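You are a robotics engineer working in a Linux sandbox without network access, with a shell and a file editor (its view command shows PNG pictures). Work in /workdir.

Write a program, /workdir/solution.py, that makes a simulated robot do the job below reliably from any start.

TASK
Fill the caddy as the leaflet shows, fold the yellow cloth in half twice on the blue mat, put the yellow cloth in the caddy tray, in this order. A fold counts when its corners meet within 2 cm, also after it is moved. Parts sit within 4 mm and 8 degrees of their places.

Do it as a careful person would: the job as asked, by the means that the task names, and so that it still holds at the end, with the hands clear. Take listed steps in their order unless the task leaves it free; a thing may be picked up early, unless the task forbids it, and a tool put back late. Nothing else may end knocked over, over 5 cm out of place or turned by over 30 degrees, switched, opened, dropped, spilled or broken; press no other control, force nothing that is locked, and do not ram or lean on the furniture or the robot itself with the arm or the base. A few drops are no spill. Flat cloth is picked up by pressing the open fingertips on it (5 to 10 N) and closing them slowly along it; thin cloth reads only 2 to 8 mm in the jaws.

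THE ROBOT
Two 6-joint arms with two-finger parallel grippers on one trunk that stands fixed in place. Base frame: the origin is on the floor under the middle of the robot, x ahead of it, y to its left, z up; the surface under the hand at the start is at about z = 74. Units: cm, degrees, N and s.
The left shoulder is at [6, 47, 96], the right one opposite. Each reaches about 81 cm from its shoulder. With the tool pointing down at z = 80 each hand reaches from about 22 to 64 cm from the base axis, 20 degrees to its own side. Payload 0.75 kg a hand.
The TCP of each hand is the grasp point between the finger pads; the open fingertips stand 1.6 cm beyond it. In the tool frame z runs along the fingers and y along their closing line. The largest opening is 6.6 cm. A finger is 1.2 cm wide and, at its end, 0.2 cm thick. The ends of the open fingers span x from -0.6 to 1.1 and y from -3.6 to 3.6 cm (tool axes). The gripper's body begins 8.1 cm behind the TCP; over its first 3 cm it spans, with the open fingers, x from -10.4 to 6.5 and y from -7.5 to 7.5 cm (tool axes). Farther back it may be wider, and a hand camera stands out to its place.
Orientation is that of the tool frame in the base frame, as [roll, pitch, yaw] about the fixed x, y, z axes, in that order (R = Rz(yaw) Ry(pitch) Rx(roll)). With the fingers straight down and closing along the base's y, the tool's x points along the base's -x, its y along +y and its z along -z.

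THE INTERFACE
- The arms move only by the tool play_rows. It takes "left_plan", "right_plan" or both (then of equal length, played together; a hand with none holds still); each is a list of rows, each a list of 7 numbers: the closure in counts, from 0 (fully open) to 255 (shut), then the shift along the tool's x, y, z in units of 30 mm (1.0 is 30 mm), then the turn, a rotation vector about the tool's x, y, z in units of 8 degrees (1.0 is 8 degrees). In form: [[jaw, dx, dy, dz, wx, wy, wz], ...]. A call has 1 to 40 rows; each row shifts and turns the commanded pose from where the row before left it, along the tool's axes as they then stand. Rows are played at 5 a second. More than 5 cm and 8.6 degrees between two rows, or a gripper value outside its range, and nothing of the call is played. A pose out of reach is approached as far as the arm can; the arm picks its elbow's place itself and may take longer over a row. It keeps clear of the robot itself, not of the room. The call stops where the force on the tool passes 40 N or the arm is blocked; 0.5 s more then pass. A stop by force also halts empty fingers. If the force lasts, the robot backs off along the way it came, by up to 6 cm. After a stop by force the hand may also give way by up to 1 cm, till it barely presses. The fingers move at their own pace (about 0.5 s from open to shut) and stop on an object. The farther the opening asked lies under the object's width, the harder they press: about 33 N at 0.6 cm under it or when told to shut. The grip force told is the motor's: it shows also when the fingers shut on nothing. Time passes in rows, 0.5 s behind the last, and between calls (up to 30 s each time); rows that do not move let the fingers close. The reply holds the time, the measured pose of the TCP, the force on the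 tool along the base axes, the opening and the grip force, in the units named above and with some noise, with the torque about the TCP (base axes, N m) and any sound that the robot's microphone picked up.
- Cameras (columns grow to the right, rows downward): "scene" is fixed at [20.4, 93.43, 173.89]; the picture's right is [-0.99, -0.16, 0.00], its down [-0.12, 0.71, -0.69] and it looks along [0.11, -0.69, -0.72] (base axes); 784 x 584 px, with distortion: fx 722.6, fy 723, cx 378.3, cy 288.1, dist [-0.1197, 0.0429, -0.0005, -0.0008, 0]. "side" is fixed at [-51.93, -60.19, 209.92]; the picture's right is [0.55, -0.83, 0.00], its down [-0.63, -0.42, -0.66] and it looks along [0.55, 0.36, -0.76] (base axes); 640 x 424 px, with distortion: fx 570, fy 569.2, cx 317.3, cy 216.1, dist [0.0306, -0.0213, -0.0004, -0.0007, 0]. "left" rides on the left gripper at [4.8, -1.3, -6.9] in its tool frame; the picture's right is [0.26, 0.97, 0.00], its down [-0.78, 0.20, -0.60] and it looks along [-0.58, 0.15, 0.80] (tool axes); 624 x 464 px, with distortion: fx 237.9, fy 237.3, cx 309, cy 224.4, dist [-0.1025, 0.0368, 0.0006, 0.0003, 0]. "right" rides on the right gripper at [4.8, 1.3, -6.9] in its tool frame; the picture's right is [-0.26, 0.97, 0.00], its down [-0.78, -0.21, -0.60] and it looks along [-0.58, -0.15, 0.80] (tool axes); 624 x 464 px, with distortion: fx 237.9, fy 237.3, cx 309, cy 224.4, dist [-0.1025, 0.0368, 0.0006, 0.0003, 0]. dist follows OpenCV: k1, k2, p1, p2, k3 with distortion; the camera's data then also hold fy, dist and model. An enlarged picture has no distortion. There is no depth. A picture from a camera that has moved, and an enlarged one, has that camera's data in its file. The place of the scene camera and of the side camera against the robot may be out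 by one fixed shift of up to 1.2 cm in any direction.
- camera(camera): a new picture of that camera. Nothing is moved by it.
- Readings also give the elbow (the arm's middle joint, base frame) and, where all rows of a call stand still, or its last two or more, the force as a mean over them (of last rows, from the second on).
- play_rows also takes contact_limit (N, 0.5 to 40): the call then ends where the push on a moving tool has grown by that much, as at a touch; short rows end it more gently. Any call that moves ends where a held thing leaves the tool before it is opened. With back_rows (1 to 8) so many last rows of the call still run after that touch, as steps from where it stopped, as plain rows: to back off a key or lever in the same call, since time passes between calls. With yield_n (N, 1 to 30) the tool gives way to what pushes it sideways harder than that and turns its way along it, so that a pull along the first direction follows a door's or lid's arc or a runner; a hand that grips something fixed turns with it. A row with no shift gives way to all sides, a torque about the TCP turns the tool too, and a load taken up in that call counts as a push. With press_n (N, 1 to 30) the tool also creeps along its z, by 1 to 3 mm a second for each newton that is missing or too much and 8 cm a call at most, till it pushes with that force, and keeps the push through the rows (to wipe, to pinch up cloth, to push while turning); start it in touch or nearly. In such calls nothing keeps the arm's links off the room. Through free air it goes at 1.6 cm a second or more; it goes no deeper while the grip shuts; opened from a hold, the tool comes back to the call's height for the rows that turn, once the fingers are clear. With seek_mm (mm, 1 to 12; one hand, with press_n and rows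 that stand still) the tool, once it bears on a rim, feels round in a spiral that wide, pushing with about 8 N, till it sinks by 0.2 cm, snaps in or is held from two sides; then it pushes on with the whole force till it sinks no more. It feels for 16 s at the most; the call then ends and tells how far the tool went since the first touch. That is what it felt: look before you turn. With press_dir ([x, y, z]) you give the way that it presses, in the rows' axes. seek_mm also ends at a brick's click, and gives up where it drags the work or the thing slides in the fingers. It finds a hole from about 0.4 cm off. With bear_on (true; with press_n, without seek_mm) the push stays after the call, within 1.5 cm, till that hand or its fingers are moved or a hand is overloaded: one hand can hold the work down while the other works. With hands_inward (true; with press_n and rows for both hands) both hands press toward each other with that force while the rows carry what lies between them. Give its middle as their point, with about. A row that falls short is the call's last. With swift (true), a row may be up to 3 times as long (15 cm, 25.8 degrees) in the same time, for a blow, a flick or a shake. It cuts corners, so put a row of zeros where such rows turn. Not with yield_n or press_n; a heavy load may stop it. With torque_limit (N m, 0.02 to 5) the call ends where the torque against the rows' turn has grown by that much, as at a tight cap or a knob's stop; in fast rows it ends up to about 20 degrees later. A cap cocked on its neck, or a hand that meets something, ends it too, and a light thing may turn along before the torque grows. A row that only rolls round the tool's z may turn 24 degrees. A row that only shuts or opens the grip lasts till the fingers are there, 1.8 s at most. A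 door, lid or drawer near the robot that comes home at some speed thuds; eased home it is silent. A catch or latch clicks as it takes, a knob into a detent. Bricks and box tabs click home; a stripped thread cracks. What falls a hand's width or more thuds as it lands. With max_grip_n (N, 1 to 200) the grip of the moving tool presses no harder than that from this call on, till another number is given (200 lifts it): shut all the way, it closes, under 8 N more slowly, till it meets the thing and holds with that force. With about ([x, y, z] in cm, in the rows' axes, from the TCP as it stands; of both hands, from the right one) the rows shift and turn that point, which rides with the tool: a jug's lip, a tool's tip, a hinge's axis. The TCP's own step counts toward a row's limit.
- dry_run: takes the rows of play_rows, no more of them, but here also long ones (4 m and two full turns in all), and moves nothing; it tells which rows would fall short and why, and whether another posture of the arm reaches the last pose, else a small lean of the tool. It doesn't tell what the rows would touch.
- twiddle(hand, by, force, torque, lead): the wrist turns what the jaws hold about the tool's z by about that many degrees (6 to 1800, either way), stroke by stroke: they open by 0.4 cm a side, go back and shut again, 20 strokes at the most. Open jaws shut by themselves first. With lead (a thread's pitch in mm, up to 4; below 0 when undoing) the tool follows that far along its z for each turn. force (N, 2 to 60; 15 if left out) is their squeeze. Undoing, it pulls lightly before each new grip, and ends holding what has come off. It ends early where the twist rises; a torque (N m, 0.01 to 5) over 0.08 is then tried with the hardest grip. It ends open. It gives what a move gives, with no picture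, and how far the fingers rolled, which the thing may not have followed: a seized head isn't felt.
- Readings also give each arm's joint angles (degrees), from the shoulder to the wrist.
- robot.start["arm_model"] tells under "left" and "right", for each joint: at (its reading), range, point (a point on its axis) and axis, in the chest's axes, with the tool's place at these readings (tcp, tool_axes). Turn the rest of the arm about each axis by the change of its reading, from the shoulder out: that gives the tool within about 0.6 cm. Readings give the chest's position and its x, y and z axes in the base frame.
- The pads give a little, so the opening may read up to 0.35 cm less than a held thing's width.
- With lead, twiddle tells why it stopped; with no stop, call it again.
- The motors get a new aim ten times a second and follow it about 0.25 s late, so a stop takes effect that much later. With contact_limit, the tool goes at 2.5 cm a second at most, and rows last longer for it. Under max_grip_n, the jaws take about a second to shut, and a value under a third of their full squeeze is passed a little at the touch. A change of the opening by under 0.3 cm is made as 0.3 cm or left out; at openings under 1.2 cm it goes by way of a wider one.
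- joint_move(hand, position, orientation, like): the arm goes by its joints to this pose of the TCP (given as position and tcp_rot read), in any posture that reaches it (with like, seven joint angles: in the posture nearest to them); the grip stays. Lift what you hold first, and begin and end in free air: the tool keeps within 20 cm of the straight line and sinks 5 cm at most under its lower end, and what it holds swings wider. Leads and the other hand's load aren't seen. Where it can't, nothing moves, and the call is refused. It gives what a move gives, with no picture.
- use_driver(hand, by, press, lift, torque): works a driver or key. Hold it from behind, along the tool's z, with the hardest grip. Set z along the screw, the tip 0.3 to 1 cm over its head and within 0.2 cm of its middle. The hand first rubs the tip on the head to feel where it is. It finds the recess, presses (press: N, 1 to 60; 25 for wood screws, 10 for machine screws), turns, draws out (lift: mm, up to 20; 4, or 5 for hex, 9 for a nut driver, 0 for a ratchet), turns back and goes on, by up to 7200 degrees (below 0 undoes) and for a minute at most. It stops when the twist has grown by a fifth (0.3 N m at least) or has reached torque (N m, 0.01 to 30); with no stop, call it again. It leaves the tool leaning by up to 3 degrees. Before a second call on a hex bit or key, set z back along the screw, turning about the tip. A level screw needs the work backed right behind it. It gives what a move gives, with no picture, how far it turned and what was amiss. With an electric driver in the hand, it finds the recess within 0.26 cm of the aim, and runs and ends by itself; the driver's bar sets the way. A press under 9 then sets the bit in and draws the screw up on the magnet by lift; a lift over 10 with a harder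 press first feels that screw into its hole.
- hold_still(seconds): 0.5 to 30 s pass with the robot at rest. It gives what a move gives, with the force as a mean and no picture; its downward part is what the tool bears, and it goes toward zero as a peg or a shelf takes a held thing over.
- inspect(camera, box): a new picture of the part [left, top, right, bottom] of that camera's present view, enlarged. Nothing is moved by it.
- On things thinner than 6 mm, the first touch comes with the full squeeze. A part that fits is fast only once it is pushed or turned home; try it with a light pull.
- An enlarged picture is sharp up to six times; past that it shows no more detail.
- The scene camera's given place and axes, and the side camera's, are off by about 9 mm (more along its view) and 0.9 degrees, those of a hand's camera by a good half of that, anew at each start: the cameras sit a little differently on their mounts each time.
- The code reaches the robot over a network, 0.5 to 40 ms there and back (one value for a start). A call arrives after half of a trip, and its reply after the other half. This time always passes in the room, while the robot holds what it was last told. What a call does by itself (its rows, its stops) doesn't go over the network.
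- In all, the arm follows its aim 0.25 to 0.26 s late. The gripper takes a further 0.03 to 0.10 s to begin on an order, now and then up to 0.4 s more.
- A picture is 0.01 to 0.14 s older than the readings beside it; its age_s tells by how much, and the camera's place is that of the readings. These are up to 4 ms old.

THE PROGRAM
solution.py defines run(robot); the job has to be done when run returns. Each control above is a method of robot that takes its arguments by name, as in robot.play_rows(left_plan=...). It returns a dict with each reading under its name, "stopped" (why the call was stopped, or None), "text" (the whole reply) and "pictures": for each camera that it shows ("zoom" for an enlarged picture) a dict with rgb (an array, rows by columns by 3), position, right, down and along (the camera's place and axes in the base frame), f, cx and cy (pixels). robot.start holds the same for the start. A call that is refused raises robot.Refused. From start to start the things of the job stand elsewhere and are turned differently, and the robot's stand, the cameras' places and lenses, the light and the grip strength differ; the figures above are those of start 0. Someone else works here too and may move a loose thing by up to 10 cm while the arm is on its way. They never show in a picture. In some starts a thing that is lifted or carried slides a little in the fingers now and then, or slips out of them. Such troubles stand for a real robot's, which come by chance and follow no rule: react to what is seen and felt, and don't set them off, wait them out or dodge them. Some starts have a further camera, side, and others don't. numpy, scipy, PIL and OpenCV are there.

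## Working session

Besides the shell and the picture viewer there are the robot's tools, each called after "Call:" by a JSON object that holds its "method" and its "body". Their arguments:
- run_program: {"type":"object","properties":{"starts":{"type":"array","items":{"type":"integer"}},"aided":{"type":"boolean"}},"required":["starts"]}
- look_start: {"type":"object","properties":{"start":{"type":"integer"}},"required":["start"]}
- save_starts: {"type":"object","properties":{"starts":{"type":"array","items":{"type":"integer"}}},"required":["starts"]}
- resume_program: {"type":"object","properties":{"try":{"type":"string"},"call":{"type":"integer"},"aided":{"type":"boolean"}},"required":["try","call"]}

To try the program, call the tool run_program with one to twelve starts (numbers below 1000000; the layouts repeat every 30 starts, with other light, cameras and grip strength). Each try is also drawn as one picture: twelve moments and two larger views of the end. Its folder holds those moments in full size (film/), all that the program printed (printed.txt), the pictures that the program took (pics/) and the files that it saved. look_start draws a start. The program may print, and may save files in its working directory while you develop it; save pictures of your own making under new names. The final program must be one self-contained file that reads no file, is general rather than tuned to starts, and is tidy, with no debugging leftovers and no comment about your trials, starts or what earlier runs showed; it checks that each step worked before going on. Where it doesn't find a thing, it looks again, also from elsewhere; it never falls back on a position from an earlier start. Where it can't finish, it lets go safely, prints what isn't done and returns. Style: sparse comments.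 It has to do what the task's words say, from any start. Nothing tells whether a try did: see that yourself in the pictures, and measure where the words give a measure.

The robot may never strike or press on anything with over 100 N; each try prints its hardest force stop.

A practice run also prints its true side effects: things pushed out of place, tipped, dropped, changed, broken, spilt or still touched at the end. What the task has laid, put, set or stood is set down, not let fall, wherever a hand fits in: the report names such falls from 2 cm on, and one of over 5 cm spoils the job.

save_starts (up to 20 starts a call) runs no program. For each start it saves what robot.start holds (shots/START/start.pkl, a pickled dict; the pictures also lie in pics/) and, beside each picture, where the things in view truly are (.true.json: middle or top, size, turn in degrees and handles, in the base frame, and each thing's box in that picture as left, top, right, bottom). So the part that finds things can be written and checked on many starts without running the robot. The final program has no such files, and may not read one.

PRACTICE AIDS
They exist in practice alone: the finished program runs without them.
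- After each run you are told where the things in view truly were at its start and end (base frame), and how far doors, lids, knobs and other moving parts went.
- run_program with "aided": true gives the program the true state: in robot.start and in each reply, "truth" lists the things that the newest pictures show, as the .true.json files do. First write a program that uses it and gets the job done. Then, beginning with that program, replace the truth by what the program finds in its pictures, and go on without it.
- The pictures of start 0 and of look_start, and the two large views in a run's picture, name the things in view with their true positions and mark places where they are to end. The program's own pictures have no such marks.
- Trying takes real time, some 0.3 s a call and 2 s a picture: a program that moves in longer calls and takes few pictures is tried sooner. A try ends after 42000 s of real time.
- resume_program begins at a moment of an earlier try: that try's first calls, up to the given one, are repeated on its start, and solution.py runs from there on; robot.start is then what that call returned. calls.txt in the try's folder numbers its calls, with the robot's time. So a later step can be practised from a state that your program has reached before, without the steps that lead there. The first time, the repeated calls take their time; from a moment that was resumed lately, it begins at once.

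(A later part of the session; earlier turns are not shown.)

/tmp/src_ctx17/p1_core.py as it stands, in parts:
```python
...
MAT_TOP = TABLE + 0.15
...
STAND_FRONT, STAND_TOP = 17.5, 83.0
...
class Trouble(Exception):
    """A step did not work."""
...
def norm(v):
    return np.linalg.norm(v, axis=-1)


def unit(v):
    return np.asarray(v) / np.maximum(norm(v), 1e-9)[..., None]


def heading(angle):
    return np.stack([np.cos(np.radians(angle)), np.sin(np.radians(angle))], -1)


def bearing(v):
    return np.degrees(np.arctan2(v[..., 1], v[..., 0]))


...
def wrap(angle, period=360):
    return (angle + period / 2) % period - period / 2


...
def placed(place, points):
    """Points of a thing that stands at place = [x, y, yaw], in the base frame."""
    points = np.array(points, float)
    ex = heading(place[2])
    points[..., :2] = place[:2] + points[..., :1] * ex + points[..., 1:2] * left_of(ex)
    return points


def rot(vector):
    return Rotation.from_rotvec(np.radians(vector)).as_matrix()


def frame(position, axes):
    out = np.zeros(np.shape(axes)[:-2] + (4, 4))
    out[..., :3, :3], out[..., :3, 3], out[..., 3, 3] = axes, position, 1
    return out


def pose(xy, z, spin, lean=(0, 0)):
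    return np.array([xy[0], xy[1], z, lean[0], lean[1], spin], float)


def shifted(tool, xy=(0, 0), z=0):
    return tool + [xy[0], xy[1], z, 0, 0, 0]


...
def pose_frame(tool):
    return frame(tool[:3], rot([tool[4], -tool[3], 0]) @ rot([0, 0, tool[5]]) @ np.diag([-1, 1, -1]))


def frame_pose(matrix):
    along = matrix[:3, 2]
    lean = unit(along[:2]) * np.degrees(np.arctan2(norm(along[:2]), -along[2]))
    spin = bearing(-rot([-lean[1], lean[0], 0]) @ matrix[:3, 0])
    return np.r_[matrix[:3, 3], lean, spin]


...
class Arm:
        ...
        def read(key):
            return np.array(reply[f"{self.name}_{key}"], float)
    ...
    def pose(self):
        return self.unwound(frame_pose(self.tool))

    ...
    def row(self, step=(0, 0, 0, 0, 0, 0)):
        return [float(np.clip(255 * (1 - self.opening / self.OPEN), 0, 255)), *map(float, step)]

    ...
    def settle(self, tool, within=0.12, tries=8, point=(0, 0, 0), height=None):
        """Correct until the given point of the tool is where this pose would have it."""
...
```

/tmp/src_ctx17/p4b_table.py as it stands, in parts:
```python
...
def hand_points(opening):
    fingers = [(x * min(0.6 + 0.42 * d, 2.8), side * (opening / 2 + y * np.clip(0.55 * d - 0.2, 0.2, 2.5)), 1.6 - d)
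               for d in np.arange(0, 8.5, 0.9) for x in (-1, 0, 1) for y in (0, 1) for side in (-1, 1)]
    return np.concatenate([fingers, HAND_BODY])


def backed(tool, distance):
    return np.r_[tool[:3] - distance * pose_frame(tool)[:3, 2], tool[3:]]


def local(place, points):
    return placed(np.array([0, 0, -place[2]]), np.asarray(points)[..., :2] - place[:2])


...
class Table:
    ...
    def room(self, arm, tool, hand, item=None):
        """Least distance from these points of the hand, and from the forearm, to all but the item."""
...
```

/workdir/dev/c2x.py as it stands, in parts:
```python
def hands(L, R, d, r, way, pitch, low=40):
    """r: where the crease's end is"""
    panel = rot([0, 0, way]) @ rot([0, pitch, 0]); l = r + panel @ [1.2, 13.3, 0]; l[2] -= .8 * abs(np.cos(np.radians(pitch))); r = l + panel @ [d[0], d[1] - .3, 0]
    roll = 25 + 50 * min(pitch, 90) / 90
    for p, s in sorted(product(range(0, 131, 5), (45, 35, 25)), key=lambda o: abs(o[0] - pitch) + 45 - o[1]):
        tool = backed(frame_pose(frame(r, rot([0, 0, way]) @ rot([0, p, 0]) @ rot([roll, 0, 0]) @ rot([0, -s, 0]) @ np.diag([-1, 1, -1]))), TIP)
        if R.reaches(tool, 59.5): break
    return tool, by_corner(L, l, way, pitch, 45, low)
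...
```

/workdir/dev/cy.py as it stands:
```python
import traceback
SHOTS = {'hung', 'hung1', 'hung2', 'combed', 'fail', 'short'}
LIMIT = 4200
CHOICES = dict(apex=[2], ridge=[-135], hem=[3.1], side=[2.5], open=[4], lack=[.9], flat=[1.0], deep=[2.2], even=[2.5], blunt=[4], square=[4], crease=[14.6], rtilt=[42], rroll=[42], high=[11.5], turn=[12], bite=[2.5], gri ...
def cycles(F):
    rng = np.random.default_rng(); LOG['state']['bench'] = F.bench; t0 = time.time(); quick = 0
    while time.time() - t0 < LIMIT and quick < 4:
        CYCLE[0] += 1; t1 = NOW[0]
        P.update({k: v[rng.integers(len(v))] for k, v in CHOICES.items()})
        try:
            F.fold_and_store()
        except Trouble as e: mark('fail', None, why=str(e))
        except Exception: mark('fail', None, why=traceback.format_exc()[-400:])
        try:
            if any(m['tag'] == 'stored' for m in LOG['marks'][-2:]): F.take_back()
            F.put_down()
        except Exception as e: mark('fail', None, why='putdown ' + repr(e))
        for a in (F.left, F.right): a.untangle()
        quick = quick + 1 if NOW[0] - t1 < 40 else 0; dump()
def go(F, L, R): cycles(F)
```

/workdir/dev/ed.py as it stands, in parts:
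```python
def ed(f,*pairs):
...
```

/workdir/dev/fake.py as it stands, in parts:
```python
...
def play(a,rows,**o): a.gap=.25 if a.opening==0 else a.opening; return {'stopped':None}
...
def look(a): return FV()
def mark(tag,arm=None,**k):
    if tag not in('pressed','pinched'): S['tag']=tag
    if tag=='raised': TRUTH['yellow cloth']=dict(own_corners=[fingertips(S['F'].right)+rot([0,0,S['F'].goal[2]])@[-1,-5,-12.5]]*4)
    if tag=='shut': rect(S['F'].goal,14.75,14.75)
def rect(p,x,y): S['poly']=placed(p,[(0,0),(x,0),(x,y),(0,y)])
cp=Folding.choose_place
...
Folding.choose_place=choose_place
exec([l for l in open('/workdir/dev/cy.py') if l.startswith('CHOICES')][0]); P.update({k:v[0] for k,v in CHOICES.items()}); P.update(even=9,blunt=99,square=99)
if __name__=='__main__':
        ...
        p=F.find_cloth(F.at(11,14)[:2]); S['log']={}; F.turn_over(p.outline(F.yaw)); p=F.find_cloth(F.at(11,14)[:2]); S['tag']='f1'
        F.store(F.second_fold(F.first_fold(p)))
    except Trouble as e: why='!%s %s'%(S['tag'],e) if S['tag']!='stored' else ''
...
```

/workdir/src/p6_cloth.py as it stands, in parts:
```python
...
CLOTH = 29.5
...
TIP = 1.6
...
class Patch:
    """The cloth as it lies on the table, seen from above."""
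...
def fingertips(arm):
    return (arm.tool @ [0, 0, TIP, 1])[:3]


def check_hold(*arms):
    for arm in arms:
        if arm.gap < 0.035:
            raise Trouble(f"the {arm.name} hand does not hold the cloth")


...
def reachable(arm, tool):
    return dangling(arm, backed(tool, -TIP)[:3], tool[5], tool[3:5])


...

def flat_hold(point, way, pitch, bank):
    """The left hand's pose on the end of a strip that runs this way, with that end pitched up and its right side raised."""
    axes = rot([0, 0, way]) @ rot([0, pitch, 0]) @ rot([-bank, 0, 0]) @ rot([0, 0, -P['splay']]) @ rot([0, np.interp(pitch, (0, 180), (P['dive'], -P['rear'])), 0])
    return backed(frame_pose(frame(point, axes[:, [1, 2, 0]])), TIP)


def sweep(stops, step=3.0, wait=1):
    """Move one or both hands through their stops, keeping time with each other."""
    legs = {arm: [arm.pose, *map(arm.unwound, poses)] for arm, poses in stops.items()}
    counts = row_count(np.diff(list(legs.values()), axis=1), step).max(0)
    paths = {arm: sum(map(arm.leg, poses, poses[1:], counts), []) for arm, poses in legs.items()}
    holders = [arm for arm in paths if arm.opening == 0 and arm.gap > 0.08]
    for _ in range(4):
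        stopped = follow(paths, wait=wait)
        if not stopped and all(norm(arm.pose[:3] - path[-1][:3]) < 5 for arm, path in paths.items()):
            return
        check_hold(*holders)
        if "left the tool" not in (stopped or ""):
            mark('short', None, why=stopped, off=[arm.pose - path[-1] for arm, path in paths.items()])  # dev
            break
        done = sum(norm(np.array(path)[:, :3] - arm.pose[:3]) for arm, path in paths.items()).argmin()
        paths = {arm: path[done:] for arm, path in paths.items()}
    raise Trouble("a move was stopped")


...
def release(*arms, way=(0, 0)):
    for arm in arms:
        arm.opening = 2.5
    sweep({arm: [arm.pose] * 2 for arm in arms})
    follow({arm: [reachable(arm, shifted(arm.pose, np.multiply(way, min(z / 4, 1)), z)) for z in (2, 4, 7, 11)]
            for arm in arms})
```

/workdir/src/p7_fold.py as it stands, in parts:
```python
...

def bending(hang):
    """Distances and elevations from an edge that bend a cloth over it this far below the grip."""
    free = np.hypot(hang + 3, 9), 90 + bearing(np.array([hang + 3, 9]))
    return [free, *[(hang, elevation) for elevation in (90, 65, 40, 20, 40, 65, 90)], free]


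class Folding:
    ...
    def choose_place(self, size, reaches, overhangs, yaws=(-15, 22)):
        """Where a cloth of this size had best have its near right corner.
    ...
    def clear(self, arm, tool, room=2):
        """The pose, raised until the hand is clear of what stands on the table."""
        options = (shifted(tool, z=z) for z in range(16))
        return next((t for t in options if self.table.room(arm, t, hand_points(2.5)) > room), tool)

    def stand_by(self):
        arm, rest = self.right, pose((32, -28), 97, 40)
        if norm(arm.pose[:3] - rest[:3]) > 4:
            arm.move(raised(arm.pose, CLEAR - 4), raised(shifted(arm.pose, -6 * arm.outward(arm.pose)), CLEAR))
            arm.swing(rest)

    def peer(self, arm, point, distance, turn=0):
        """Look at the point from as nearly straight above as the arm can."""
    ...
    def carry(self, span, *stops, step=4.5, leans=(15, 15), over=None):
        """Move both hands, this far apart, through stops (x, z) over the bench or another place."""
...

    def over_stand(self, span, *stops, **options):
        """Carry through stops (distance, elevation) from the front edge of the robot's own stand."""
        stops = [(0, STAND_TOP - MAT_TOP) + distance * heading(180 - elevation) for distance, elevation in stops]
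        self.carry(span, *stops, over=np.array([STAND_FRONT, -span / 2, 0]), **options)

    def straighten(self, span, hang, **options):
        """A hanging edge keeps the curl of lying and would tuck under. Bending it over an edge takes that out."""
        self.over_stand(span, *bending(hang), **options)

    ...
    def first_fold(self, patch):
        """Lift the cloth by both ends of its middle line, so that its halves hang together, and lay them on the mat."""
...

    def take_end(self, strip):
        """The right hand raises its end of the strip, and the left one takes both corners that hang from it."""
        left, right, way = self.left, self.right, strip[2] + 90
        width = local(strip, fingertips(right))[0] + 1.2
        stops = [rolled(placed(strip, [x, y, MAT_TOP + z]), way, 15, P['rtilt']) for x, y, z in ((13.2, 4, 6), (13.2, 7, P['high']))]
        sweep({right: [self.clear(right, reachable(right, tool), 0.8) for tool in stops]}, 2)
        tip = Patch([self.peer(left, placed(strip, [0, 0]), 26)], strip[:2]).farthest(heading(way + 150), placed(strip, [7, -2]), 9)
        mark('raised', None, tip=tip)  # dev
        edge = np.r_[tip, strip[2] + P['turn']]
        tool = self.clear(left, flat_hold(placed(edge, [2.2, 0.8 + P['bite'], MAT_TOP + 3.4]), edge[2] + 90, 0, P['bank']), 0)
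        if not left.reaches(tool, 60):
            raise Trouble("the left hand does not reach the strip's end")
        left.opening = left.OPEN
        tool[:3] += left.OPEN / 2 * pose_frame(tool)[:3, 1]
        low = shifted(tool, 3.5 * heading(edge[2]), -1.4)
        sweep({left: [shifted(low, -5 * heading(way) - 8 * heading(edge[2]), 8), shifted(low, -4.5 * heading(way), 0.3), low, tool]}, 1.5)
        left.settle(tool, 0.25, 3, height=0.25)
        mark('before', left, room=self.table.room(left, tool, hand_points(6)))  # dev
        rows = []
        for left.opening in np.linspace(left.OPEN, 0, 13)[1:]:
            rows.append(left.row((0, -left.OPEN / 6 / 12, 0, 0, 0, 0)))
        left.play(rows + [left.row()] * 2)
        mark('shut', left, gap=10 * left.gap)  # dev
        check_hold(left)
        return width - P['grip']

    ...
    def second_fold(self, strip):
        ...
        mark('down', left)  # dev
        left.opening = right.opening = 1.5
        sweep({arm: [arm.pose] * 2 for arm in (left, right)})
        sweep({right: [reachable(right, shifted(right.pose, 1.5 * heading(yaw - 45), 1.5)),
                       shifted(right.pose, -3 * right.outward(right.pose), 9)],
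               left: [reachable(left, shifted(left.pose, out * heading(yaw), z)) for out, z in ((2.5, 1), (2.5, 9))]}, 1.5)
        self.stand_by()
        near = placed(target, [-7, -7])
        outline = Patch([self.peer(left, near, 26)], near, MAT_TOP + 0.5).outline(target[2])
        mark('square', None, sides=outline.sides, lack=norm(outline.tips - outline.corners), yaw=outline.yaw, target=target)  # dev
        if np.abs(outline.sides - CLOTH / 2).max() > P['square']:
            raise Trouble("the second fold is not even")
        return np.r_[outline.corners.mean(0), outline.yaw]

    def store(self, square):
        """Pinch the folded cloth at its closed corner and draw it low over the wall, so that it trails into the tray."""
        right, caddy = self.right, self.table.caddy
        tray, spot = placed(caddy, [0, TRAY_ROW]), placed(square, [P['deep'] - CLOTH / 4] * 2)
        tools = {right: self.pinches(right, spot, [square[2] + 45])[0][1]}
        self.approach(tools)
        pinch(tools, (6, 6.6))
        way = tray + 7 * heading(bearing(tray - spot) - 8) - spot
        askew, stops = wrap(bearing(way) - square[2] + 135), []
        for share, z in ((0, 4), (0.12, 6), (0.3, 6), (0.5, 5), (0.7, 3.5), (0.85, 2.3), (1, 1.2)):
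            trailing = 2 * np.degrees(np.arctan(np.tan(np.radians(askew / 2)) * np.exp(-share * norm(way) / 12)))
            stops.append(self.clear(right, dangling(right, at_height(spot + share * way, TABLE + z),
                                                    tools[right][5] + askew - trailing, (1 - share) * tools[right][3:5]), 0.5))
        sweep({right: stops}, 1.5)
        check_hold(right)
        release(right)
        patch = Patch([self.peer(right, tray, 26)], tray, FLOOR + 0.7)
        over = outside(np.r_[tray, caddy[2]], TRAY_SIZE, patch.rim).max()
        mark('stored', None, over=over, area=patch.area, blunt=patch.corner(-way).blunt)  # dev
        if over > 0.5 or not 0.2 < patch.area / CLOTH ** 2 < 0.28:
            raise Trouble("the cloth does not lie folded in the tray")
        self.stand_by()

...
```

View /workdir/view/a.png

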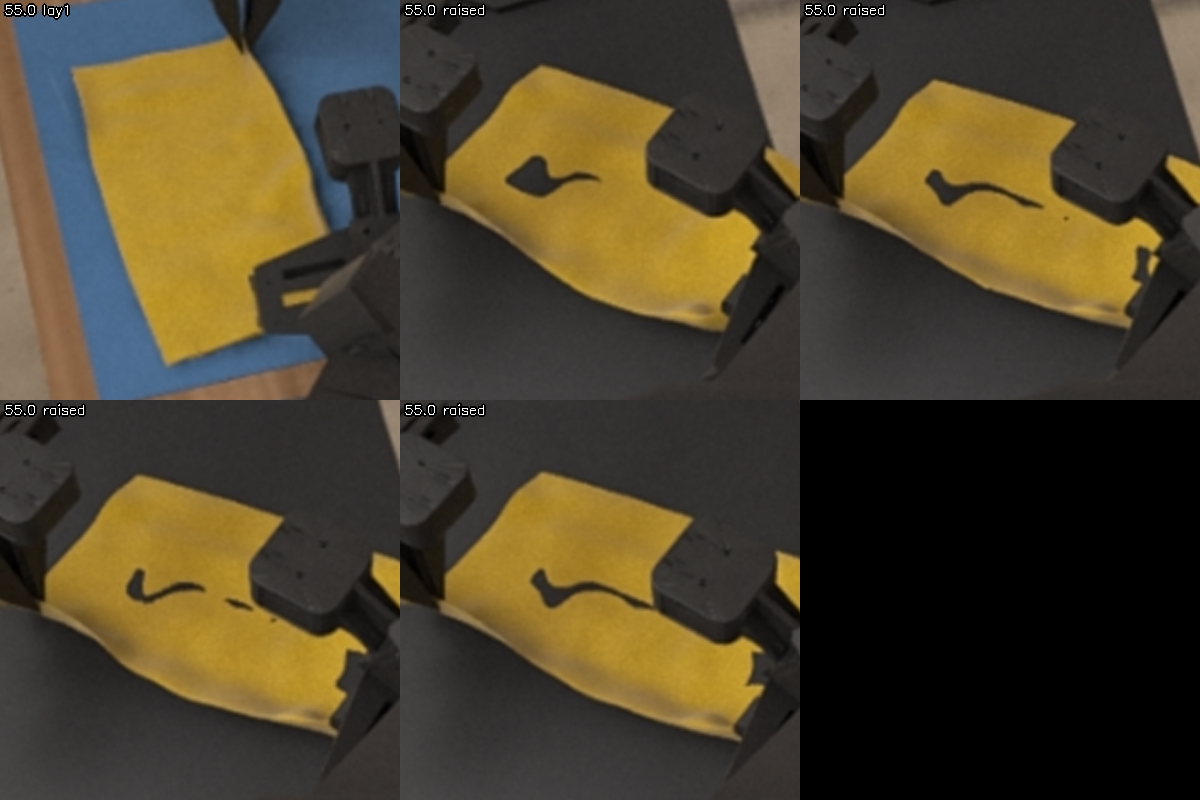

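```bash
cd /workdir; grep MARK runs/100_start55/log.txt | cut -c1-40 | tail -5; cat > /tmp/e1.py <<'E'
exec(open('/workdir/dev/ed.py').read())
ed('src/p6_cloth.py',
("def flat_hold(","def sweep"),
'''def flat_hold(arm, point, way, pitch):
    """A hand's pose on the end of a strip that runs this way, with that end turned up by the pitch."""
    splay, dive = 55 if arm.side > 0 else -45, np.interp(pitch, (0, 90, 180), (P['dive'], 0, -P['rear']))
    axes = rot([0, 0, way]) @ rot([0, pitch, 0]) @ rot([0, 0, -splay]) @ rot([0, dive, 0])
    return backed(frame_pose(frame(point, axes[:, [1, 2, 0]])), TIP)


''')
ed('src/p7_fold.py',
("    def take_end","        outline = Patch([self.peer(left, near, 26)], near, MAT_TOP + 0.5)"),
'''    def take_end(self, span, leans):
        """Draw the strip onto the stand until only two corners stick out over its edge, and take these by their faces.

        The right hand keeps the crease at that end. Gives the distance between the hands.
        """
        left, right = self.left, self.right
        sweep({arm: [reachable(arm, shifted(arm.pose, z=z)) for z in (6, 16)] for arm in (right, left)}, 2)
        corner = np.array([STAND_FRONT + P['over'], 7, 45])
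        start, end = np.array([STAND_FRONT, 2, 0]), np.r_[placed(corner, [-12.8, 3]), 45]
        self.carry(span, (9, 20), (0, 16.5), leans=leans, over=start)
        self.carry(span, (0, 15), (0, 13.5), (0, 12.3), (0, 11), step=2, leans=leans, over=np.linspace(start, end, 5)[1:])
        release(left)
        near = placed(corner, [-5, 13])
        patch = Patch([self.peer(left, near, 42)], near, STAND_TOP + 0.5, ["dark"])
        corners = [patch.corner(heading(way)) for way in (0, 90, 180)]
        tip, far_tip, far_end = (corner.point for corner in corners)
        mark('strip', None, sizes=[norm(far_tip - far_end), norm(far_tip - tip)], blunt=[c.blunt for c in corners], tip=tip, far=far_tip)  # dev
        tool = flat_hold(left, np.array([STAND_FRONT + P['edge'], tip[1], STAND_TOP + 0.6]), -45, 180)
        left.opening = 5
        tool[:3] += left.opening / 2 * pose_frame(tool)[:3, 1] * np.sign(pose_frame(tool)[2, 1])
        low = shifted(tool, z=-P['under'])
        sweep({left: [shifted(tool, (5, 2), 6), shifted(low, (4.5, 1)), low]}, 2)
        left.settle(low, 0.25, 3, height=0.4)
        mark('under', left)  # dev
        sweep({left: [tool]}, 1)
        mark('before', left, room=self.table.room(left, low, hand_points(6)))  # dev
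        step, rows = np.r_[(flat_hold(left, backed(tool, -TIP)[:3], -45, 180) * 0)[:0], 0, left.opening / 60, 0, 0, 0, 0], []
        for left.opening in np.linspace(left.opening, 0, 11)[1:]:
            rows.append(left.row(step))
        left.play(rows + [left.row()] * 2)
        mark('shut', left, gap=10 * left.gap)  # dev
        check_hold(left, right)
        return norm(fingertips(left) - fingertips(right))

    def carry_end(self, place, width, stops, step=2.5):
        """Move the strip's end through stops (x, z, pitch) along its open edge."""
        paths = {self.right: [], self.left: []}
        for x, z, pitch in stops:
            point = placed(place, [x, 0.2 - P['grip'] - width, MAT_TOP + z])
            for arm, path in paths.items():
                path.append(self.clear(arm, reachable(arm, flat_hold(arm, point, place[2], pitch)), 0.5))
                point = backed(shifted(path[-1], (width - 0.2) * heading(place[2] + 90)), -TIP)[:3]
        sweep(paths, step)
        check_hold(*paths)

    def second_fold(self, width):
        """Hang the strip by its end, lay half of it on the mat and bring the held corners down on the free ones."""
        left, right, hang = self.left, self.right, CLOTH - 2.3
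        edge = np.array([STAND_FRONT, 8, 0])
        self.carry_end(edge, width, [(-5, 15, 150), (-6, 26, 110), (-3, 38, 90), (9, 38, 90)], 3)
        mark('up', left)  # dev
        self.carry_end(edge, width, [(*stop, 90) for stop in round_edge(bending(hang - 7))], 4.5)
        square = self.choose_place((CLOTH / 2,) * 2, [(right, (18, 1), 74)], [(-11, 0), (-6, 15)], (-42, -11))
        place = np.r_[placed(square, [0, CLOTH / 2]), square[2]]
        self.goal = square  # dev
        self.carry_end(place, width, [(-3, hang + 4, 90)])
        mark('hung2', None)  # dev
        self.carry_end(place, width, [(-2, hang + 2, 90), (4, hang - 2, 100), (12, hang - 9, 105), (18, 14, 100), (12, 13.5, 70)])
        corner = Patch([look(left)], place).corner(heading(place[2] + 135), place[:2], 8)
        turn = wrap(bearing(corner.inward) + 45 - place[2])
        mark('laid', None, corner=corner.point, off=local(place, corner.point), blunt=corner.blunt, turn=turn)  # dev
        if corner.blunt > P['blunt']:
            raise Trouble("the strip's free end does not lie flat")
        target = np.r_[corner.point, place[2] + 0.7 * np.clip(turn, -20, 20)]
        self.carry_end(target, width, [(8, 11, 50), (4.5, 7.5, 30)], 2)
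        mark('over', left)  # dev
        self.carry_end(target, width, [(P['short'], 4, 10), (P['short'], 1.5, 0)], 2)
        mark('down', left)  # dev
        left.opening = right.opening = 1.5
        sweep({arm: [arm.pose] * 2 for arm in (left, right)})
        sweep({arm: [shifted(arm.pose, -2.5 * unit(arm.pose[3:5]), z) for z in (1, 9)] for arm in (left, right)}, 1.5)
        self.stand_by()
        near = placed(target, [7, -7])
''',
("    def over_stand","    def straighten"),
'''    def over_stand(self, span, *stops, **options):
        self.carry(span, *round_edge(stops), over=np.array([STAND_FRONT, -span / 2, 0]), **options)

''',
"def bending(hang):",'''def round_edge(stops):
    """Stops (distance, elevation) from the front edge of the robot's own stand, as x from it and z over the mat."""
    return [(0, STAND_TOP - MAT_TOP) + distance * heading(180 - elevation) for distance, elevation in stops]


def bending(hang):''',
"placed(square, [P['deep'] - CLOTH / 4] * 2)","placed(square, (CLOTH / 4 - P['deep']) * np.array([1, -1]))",
"[square[2] + 45])[0][1]}","[square[2] + 135])[0][1]}","square[2] + 135), []","square[2] + 45), []",
"np.r_[(flat_hold(left, backed(tool, -TIP)[:3], -45, 180) * 0)[:0], 0, left.opening / 60, 0, 0, 0, 0], []","(0, left.opening / 60, 0, 0, 0, 0), []",
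"tool[:3] += left.opening / 2 * pose_frame(tool)[:3, 1] * np.sign(pose_frame(tool)[2, 1])","tool[:3] -= left.opening / 2 * pose_frame(tool)[:3, 1]")
s=open('/workdir/dev/cy.py').read(); i=s.index('rtilt='); j=s.index('\n',i)
open('/workdir/dev/cy.py','w').write(s[:i]+"over=[5], edge=[0.6], under=[4], grip=[2.2], dive=[40], rear=[24], short=[2.5])"+s[j:])
ed('dev/fake.py',("    if tag=='raised'","def rect"),"    if tag=='lay1': rect(np.array([21.5,7,135]),29.5,14.75)\n","F.second_fold(F.first_fold(p))","F.second_fold(F.take_end(*F.first_fold(p)))")
E
python3 /tmp/e1.py; python3 dev/fake.py 25 4 20 28
```

```text
[22 542 74] MARK lay1 0.22 0.19 {}
[26 550 97] MARK raised 0.22 0.19 {'over
[28 551 101] MARK raised 0.22 0.19 {'ove
[30 552 105] MARK raised 0.22 0.19 {'ove
[32 554 109] MARK raised 0.22 0.19 {'ove
25 31,8,-9/-2 32,16,-42/-2 strip:Lroom-0.2 under:Lroom-0.2 shut:Rlim-4.6 shut:Rjump-292.4 up:Ljump-4.6 !hung2 the right hand cannot hold the cloth there
4 27,17,-3/3 26,26,-42/1 strip:Lroom-0.2 under:Lroom-0.2 shut:Rlim-4.6 shut:Rjump-292.4 up:Ljump-4.6 up:span-1.4 laid:Rlim-3.4 laid:Rjump-292.6 laid:Llim-4.0 laid:Ljump-293.5 down:Llim-3.6 down:Ljump-291.3 
20 30,-9,3/-2 30,-10,-12/-2 strip:Lroom-0.2 under:Lroom-0.2 shut:Rlim-4.6 shut:Rjump-292.4 up:Ljump-4.6 over:Rjump-18.1 over:Llim-1.7 over:Ljump-281.3 over:span-2.8 down:Ljump-269.7 
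28 37,12,-12/1 39,19,-42/1 strip:Lroom-0.2 under:Lroom-0.2 shut:Rlim-4.6 shut:Rjump-292.4 up:Ljump-4.6 !hung2 the right hand cannot hold the cloth there
```

```bash
cd /workdir && ls && wc -l src/* && cat dev/mk.sh && cat src/p1_core.py
```

```text
__pycache__
dev
pics
runs
shots
solution.py
src
start0
view
  321 src/p1_core.py
  114 src/p2_view.py
  271 src/p3_survey.py
  119 src/p4_items.py
   78 src/p4b_table.py
  255 src/p5_caddy.py
  244 src/p6_cloth.py
  527 src/p7_fold.py
 1929 total
#!/bin/sh
# dev/mk.sh experiment.py : solution.py = sources (without the final run) + hook + experiment
cd /workdir; cat $(ls src/p*.py | grep -v p9_) dev/hook.py "$@" > solution.py; python3 -m py_compile solution.py
"""Fill the caddy, fold the yellow cloth twice on the mat and lay it in the caddy's tray.

Lengths are in cm and angles in degrees. A tool pose is [x, y, z, lean_x, lean_y, spin]:
the fingers point down, are spun about the vertical and then lean toward (lean_x, lean_y).
"""
from collections import namedtuple
from contextlib import suppress
from itertools import product

import cv2
import numpy as np
from scipy import ndimage
from scipy.spatial import KDTree
from scipy.spatial.transform import Rotation

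TABLE = 74.0
MAT_TOP = TABLE + 0.15
MAT_SIZE = np.array([40.0, 37.0])
MAT_COLOUR = np.float32([74, 104, 135])
CADDY_SIZE = np.array([24.0, 26.8])
WALL_TOP = TABLE + 2.2
RIM = TABLE + 3.0
FLOOR = TABLE + 0.4
TRAY_SIZE = np.array([23.0, 19.8])
WELL_ROW, TRAY_ROW = 10.4, -3.0
STAND_FRONT, STAND_TOP = 17.5, 83.0

# In the leaflet's order. Each is a round body with a cap; well is its place along the caddy's row.
Item = namedtuple("Item", "name colour label width shoulder cap cap_width height well")
ITEMS = (
    Item("air duster", "red", "red", 4.4, 9.6, "red", 1.4, 11.8, -8.6),
    Item("putty pot", "green", "green", 3.8, 5.6, "green", 3.8, 5.6, -3.2),
    Item("screen spray", "teal", "teal", 3.2, 7.8, "white", 1.7, 10.6, 1.6),
    Item("swab tube", "white", "dark", 2.7, 8.1, "white", 2.7, 8.1, 5.9),
    Item("keyboard brush", "orange", "orange", 2.2, 5.4, "dark", 1.8, 7.7, 9.7),
)


class Trouble(Exception):
    """A step did not work."""


# ---------------------------------------------------------------- geometry

def first(pair):
    return pair[0]


def norm(v):
    return np.linalg.norm(v, axis=-1)


def unit(v):
    return np.asarray(v) / np.maximum(norm(v), 1e-9)[..., None]


def heading(angle):
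    return np.stack([np.cos(np.radians(angle)), np.sin(np.radians(angle))], -1)


def bearing(v):
    return np.degrees(np.arctan2(v[..., 1], v[..., 0]))


def left_of(v):
    return np.stack([-v[..., 1], v[..., 0]], -1)


def wrap(angle, period=360):
    return (angle + period / 2) % period - period / 2


def at_height(xy, z):
    xy = np.asarray(xy, float)[..., :2]
    return np.concatenate([xy, np.broadcast_to(np.asarray(z)[..., None], xy[..., :1].shape)], -1)


def placed(place, points):
    """Points of a thing that stands at place = [x, y, yaw], in the base frame."""
    points = np.array(points, float)
    ex = heading(place[2])
    points[..., :2] = place[:2] + points[..., :1] * ex + points[..., 1:2] * left_of(ex)
    return points


def rot(vector):
    return Rotation.from_rotvec(np.radians(vector)).as_matrix()


def frame(position, axes):
    out = np.zeros(np.shape(axes)[:-2] + (4, 4))
    out[..., :3, :3], out[..., :3, 3], out[..., 3, 3] = axes, position, 1
    return out


def pose(xy, z, spin, lean=(0, 0)):
    return np.array([xy[0], xy[1], z, lean[0], lean[1], spin], float)


def shifted(tool, xy=(0, 0), z=0):
    return tool + [xy[0], xy[1], z, 0, 0, 0]


def raised(tool, z):
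    return shifted(tool, z=max(z - tool[2], 0))


def pose_frame(tool):
    return frame(tool[:3], rot([tool[4], -tool[3], 0]) @ rot([0, 0, tool[5]]) @ np.diag([-1, 1, -1]))


def frame_pose(matrix):
    along = matrix[:3, 2]
    lean = unit(along[:2]) * np.degrees(np.arctan2(norm(along[:2]), -along[2]))
    spin = bearing(-rot([-lean[1], lean[0], 0]) @ matrix[:3, 0])
    return np.r_[matrix[:3, 3], lean, spin]


def robust_fit(misfit, start, mean, spread, noise, rounds=6):
    """Gauss-Newton with a Gaussian prior and Cauchy weights. Gives the fit and its covariance."""
    x = np.array(start, float)
    prior = 1 / np.asarray(spread, float) ** 2
    for _ in range(rounds):
        r = misfit(x)
        slope = np.stack([(misfit(x + 1e-3 * e) - r) / 1e-3 for e in np.eye(len(x))], 1)
        step = np.zeros(len(x))
        for _ in range(4):
            left = r + slope @ step
            scale = 2 * max(noise, np.median(np.abs(left)))
            weight = 1 / (1 + (left / scale) ** 2) / noise ** 2
            normal = slope.T @ (weight[:, None] * slope) + np.diag(prior)
            step = -np.linalg.solve(normal, slope.T @ (weight * r) + prior * (x - mean))
        x += step
        if np.abs(slope @ step).max() < 0.1 * noise:
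            break
    return x, np.linalg.inv(normal)


# ---------------------------------------------------------------- arms

class Arm:
    """One arm. Its poses are true ones: the readings corrected by the fitted errors."""

    UPPER, CRANK, FORE, HAND = 30.585, 11.227, 30.0, 19.98
    OPEN = 6.6
    FRICTION = np.array([0.15, 1.0, 0.4, 0.2, 0.25, 0.15])
    LIMITS = np.array([[-172, -100, 4, -172, -102, -172], [172, 69.8, 175, 172, 124, 172]])
    # joint zeros, shift and tilt of the base, shift and turn of the camera
    ERROR_SPREAD = np.array([1, 1, 1, 3, 3, 3, .5, .5, .15, .3, .3, .6, .6, .6, .4, .4, .4])

    def __init__(self, robot, name):
        self.robot, self.name = robot, name
        self.side = 1 if name == "left" else -1
        self.shoulder = np.array([6.0, 47.0 * self.side, 96.0])
        self.error = np.zeros(len(self.ERROR_SPREAD))
        self.balance = np.ones(3, np.float32)
        self.lead = np.zeros(6)
        self.note(robot.start)
        self.opening = self.OPEN if self.grip < 5 else 0.0

    def note(self, reply):
        def read(key):
            return np.array(reply[f"{self.name}_{key}"], float)
        self.joints = np.delete(read("joint angles"), 2)
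        self.joints[[0, 3, 5]] *= -self.side
        self.reading = frame(read("position"),
                             Rotation.from_euler("xyz", read("tcp_rot"), degrees=True).as_matrix())
        self.gap, self.grip, self.force = read("finger_gap"), read("grasp_force"), read("force")

    def chain(self, joints):
        waist, upper, elbow, twist, pitch, roll = np.moveaxis(np.radians(joints), -1, 0)
        bent, fore = upper + np.radians(self.CRANK), upper + elbow
        out = self.UPPER * np.sin(bent) + self.FORE * np.sin(fore)
        up = self.UPPER * np.cos(bent) + self.FORE * np.cos(fore)
        axes = (Rotation.from_euler("ZY", np.stack([waist, fore], -1))
                * Rotation.from_euler("ZYZ", np.stack([twist, pitch, roll], -1))).as_matrix()
        wrist = self.shoulder + np.stack([out * np.cos(waist), out * np.sin(waist), up], -1)
        return frame(wrist + self.HAND * axes[..., 2], axes)

    def base(self, error):
        tilt = rot([error[9], error[10], 0])
        return frame(self.shoulder + error[6:9] - tilt @ self.shoulder, tilt)

    def corrected(self, joints, reading, error):
        return (self.base(error) @ self.chain(joints + error[:6])
                @ np.linalg.inv(self.chain(joints)) @ reading)

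    def camera(self, joints, reading, error):
        return self.corrected(joints, reading, error) @ frame(error[11:14], rot(error[14:]))

    @property
    def tool(self):
        return self.corrected(self.joints, self.reading, self.error)

    @property
    def pose(self):
        return self.unwound(frame_pose(self.tool))

    def outward(self, point):
        return unit(np.asarray(point)[..., :2] - self.shoulder[:2])

    def unwound(self, tool):
        ahead = bearing(self.outward(tool))
        return np.r_[tool[:5], ahead + wrap(tool[5] - ahead)]

    def stretch(self, tool):
        """How far the wrist is from the shoulder in this pose."""
        target = np.linalg.inv(self.base(self.error)) @ pose_frame(tool)
        return norm(target[:3, 3] - self.HAND * target[:3, 2] - self.shoulder)

    def joints_for(self, tool):
        target = np.linalg.inv(self.base(self.error)) @ pose_frame(tool)
        wrist = target[:3, 3] - self.HAND * target[:3, 2] - self.shoulder
        a, b, c = self.UPPER, self.FORE, min(norm(wrist), self.UPPER + self.FORE - 0.02)
        waist = bearing(wrist)
        upper = np.degrees(np.arctan2(norm(wrist[:2]), wrist[2])
                           - np.arccos((a * a + c * c - b * b) / (2 * a * c))) - self.CRANK
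        elbow = np.degrees(np.arccos((c * c - a * a - b * b) / (2 * a * b))) + self.CRANK
        hand = rot([0, -upper - elbow, 0]) @ rot([0, 0, -waist]) @ target[:3, :3]
        twist = bearing(hand[:, 2])
        hand = rot([0, 0, -twist]) @ hand
        pitch, roll = np.degrees(np.arctan2([hand[0, 2], hand[1, 0]], [hand[2, 2], hand[1, 1]]))
        return np.array([waist, upper, elbow, twist, pitch, roll]) - self.error[:6]

    def reaches(self, tool, stretch=59.0):
        joints = self.joints_for(tool)
        return (22 < self.stretch(tool) < stretch and joints[1] < 68.5 and 12 < joints[4] < 120
                and abs(joints[3]) < 140 and abs(joints[5]) < 165)

    def turning(self, start, end, count):
        """Poses on which each joint turns evenly, so that the wrist never passes through straight."""
        joints = np.linspace(self.joints_for(start), self.joints_for(end), count + 1)[1:] + self.error[:6]
        return [raised(frame_pose(matrix), min(start[2], end[2])) for matrix in self.base(self.error) @ self.chain(joints)]

    def leg(self, start, end, count):
        line = list(np.linspace(start, end, count + 1)[1:])
        return line if min(self.joints_for(tool)[4] for tool in line) > 10 else self.turning(start, end, count)

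    def aims(self, path):
        """Joint aims for a path, each running ahead by what the joint's friction holds back."""
        joints = np.unwrap([self.joints_for(tool) for tool in [self.pose, *path]], period=360, axis=0)
        aims = [joints[0] + self.lead]
        for before, after in zip(joints, joints[1:]):
            self.lead = np.clip(self.lead + 3 * (after - before), -self.FRICTION, self.FRICTION)
            aims.append(after + self.lead)
        return np.clip(aims, *self.LIMITS)

    def row(self, step=(0, 0, 0, 0, 0, 0)):
        return [float(np.clip(255 * (1 - self.opening / self.OPEN), 0, 255)), *map(float, step)]

    def play(self, rows, **options):
        reply = self.robot.play_rows(**{f"{self.name}_plan": rows}, **options)
        self.note(reply)
        return reply

    def move(self, *stops, step=4.0, **options):
        poses, path = [self.pose, *map(self.unwound, stops)], []
        for start, end in zip(poses, poses[1:]):
            path += self.leg(start, end, row_count(end - start, step))
        return follow({self: path}, **options)

    def swing(self, tool, wait=1):
        count = int(np.abs(self.joints_for(tool) - self.joints_for(self.pose)).max() / 8) + 1
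        return follow({self: self.turning(self.pose, tool, count)}, wait=wait)

    def untangle(self):
        """Go back to the first posture if the wrist has flipped over."""
        if self.joints[4] < 0 or abs(self.joints[3]) > 150:
            self.play([self.row([*self.tool[2, :3], 0, 0, 0])] * 4)
            home = [list(self.robot.start[f"{self.name}_{key}"]) for key in ("position", "tcp_rot", "joint angles")]
            self.note(self.robot.joint_move(hand=self.name, position=home[0], orientation=home[1], like=home[2]))

    def settle(self, tool, within=0.12, tries=8, point=(0, 0, 0), height=None):
        """Correct until the given point of the tool is where this pose would have it."""
        for _ in range(tries):
            off = ((self.tool - pose_frame(tool)) @ [*point, 1])[:3]
            if norm(off[:2]) < within and abs(off[2]) < (height or 2 * within):
                return True
            self.move(tool, wait=1)
        return False

    def press(self, rows, force, **options):
        down = [float(part) for part in -self.tool[2, :3]]
        return self.play(rows, press_n=force, press_dir=down, **options)

    def jaws(self, opening, rows=1, wait=2, **options):
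        plan = []
        for self.opening in np.linspace(self.opening, opening, rows + 1)[1:]:
            plan.append(self.row())
        return self.play(plan + [self.row()] * wait, **options)


def row_count(ways, step):
    return np.maximum(norm(ways[..., :3]) / step, norm(ways[..., 3:]) / 7).astype(int) + 1


def steps_between(frames):
    local = np.linalg.inv(frames[:-1]) @ frames[1:]
    turns = Rotation.from_matrix(local[:, :3, :3]).as_rotvec(degrees=True)
    return np.c_[local[:, :3, 3] / 3, turns / 8]


def follow(paths, wait=0, **options):
    """Move one or both arms along paths of equal length. Gives why it stopped, or None."""
    aims = {arm: arm.aims(path) for arm, path in paths.items()}
    steps = np.array([steps_between(arm.chain(aim)) for arm, aim in aims.items()])
    turns = np.abs(np.diff(list(aims.values()), axis=1)).max(-1)
    parts = np.max([norm(steps[..., :3]) / 1.6, norm(steps[..., 3:]), turns / 25], (0, 1)).astype(int) + 1
    plans = {}
    for arm, aim in aims.items():
        fine = [aim[:1]] + [np.linspace(a, b, n + 1)[1:] for a, b, n in zip(aim, aim[1:], parts)]
        rows = [arm.row(step) for step in steps_between(arm.chain(np.concatenate(fine)))]
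        plans[f"{arm.name}_plan"] = rows + [arm.row()] * wait
    for row in range(0, parts.sum() + wait, 40):
        reply = arm.robot.play_rows(**{k: rows[row:row + 40] for k, rows in plans.items()}, **options)
        for arm in paths:
            arm.note(reply)
        if reply["stopped"]:
            return reply["stopped"]
    return None
```

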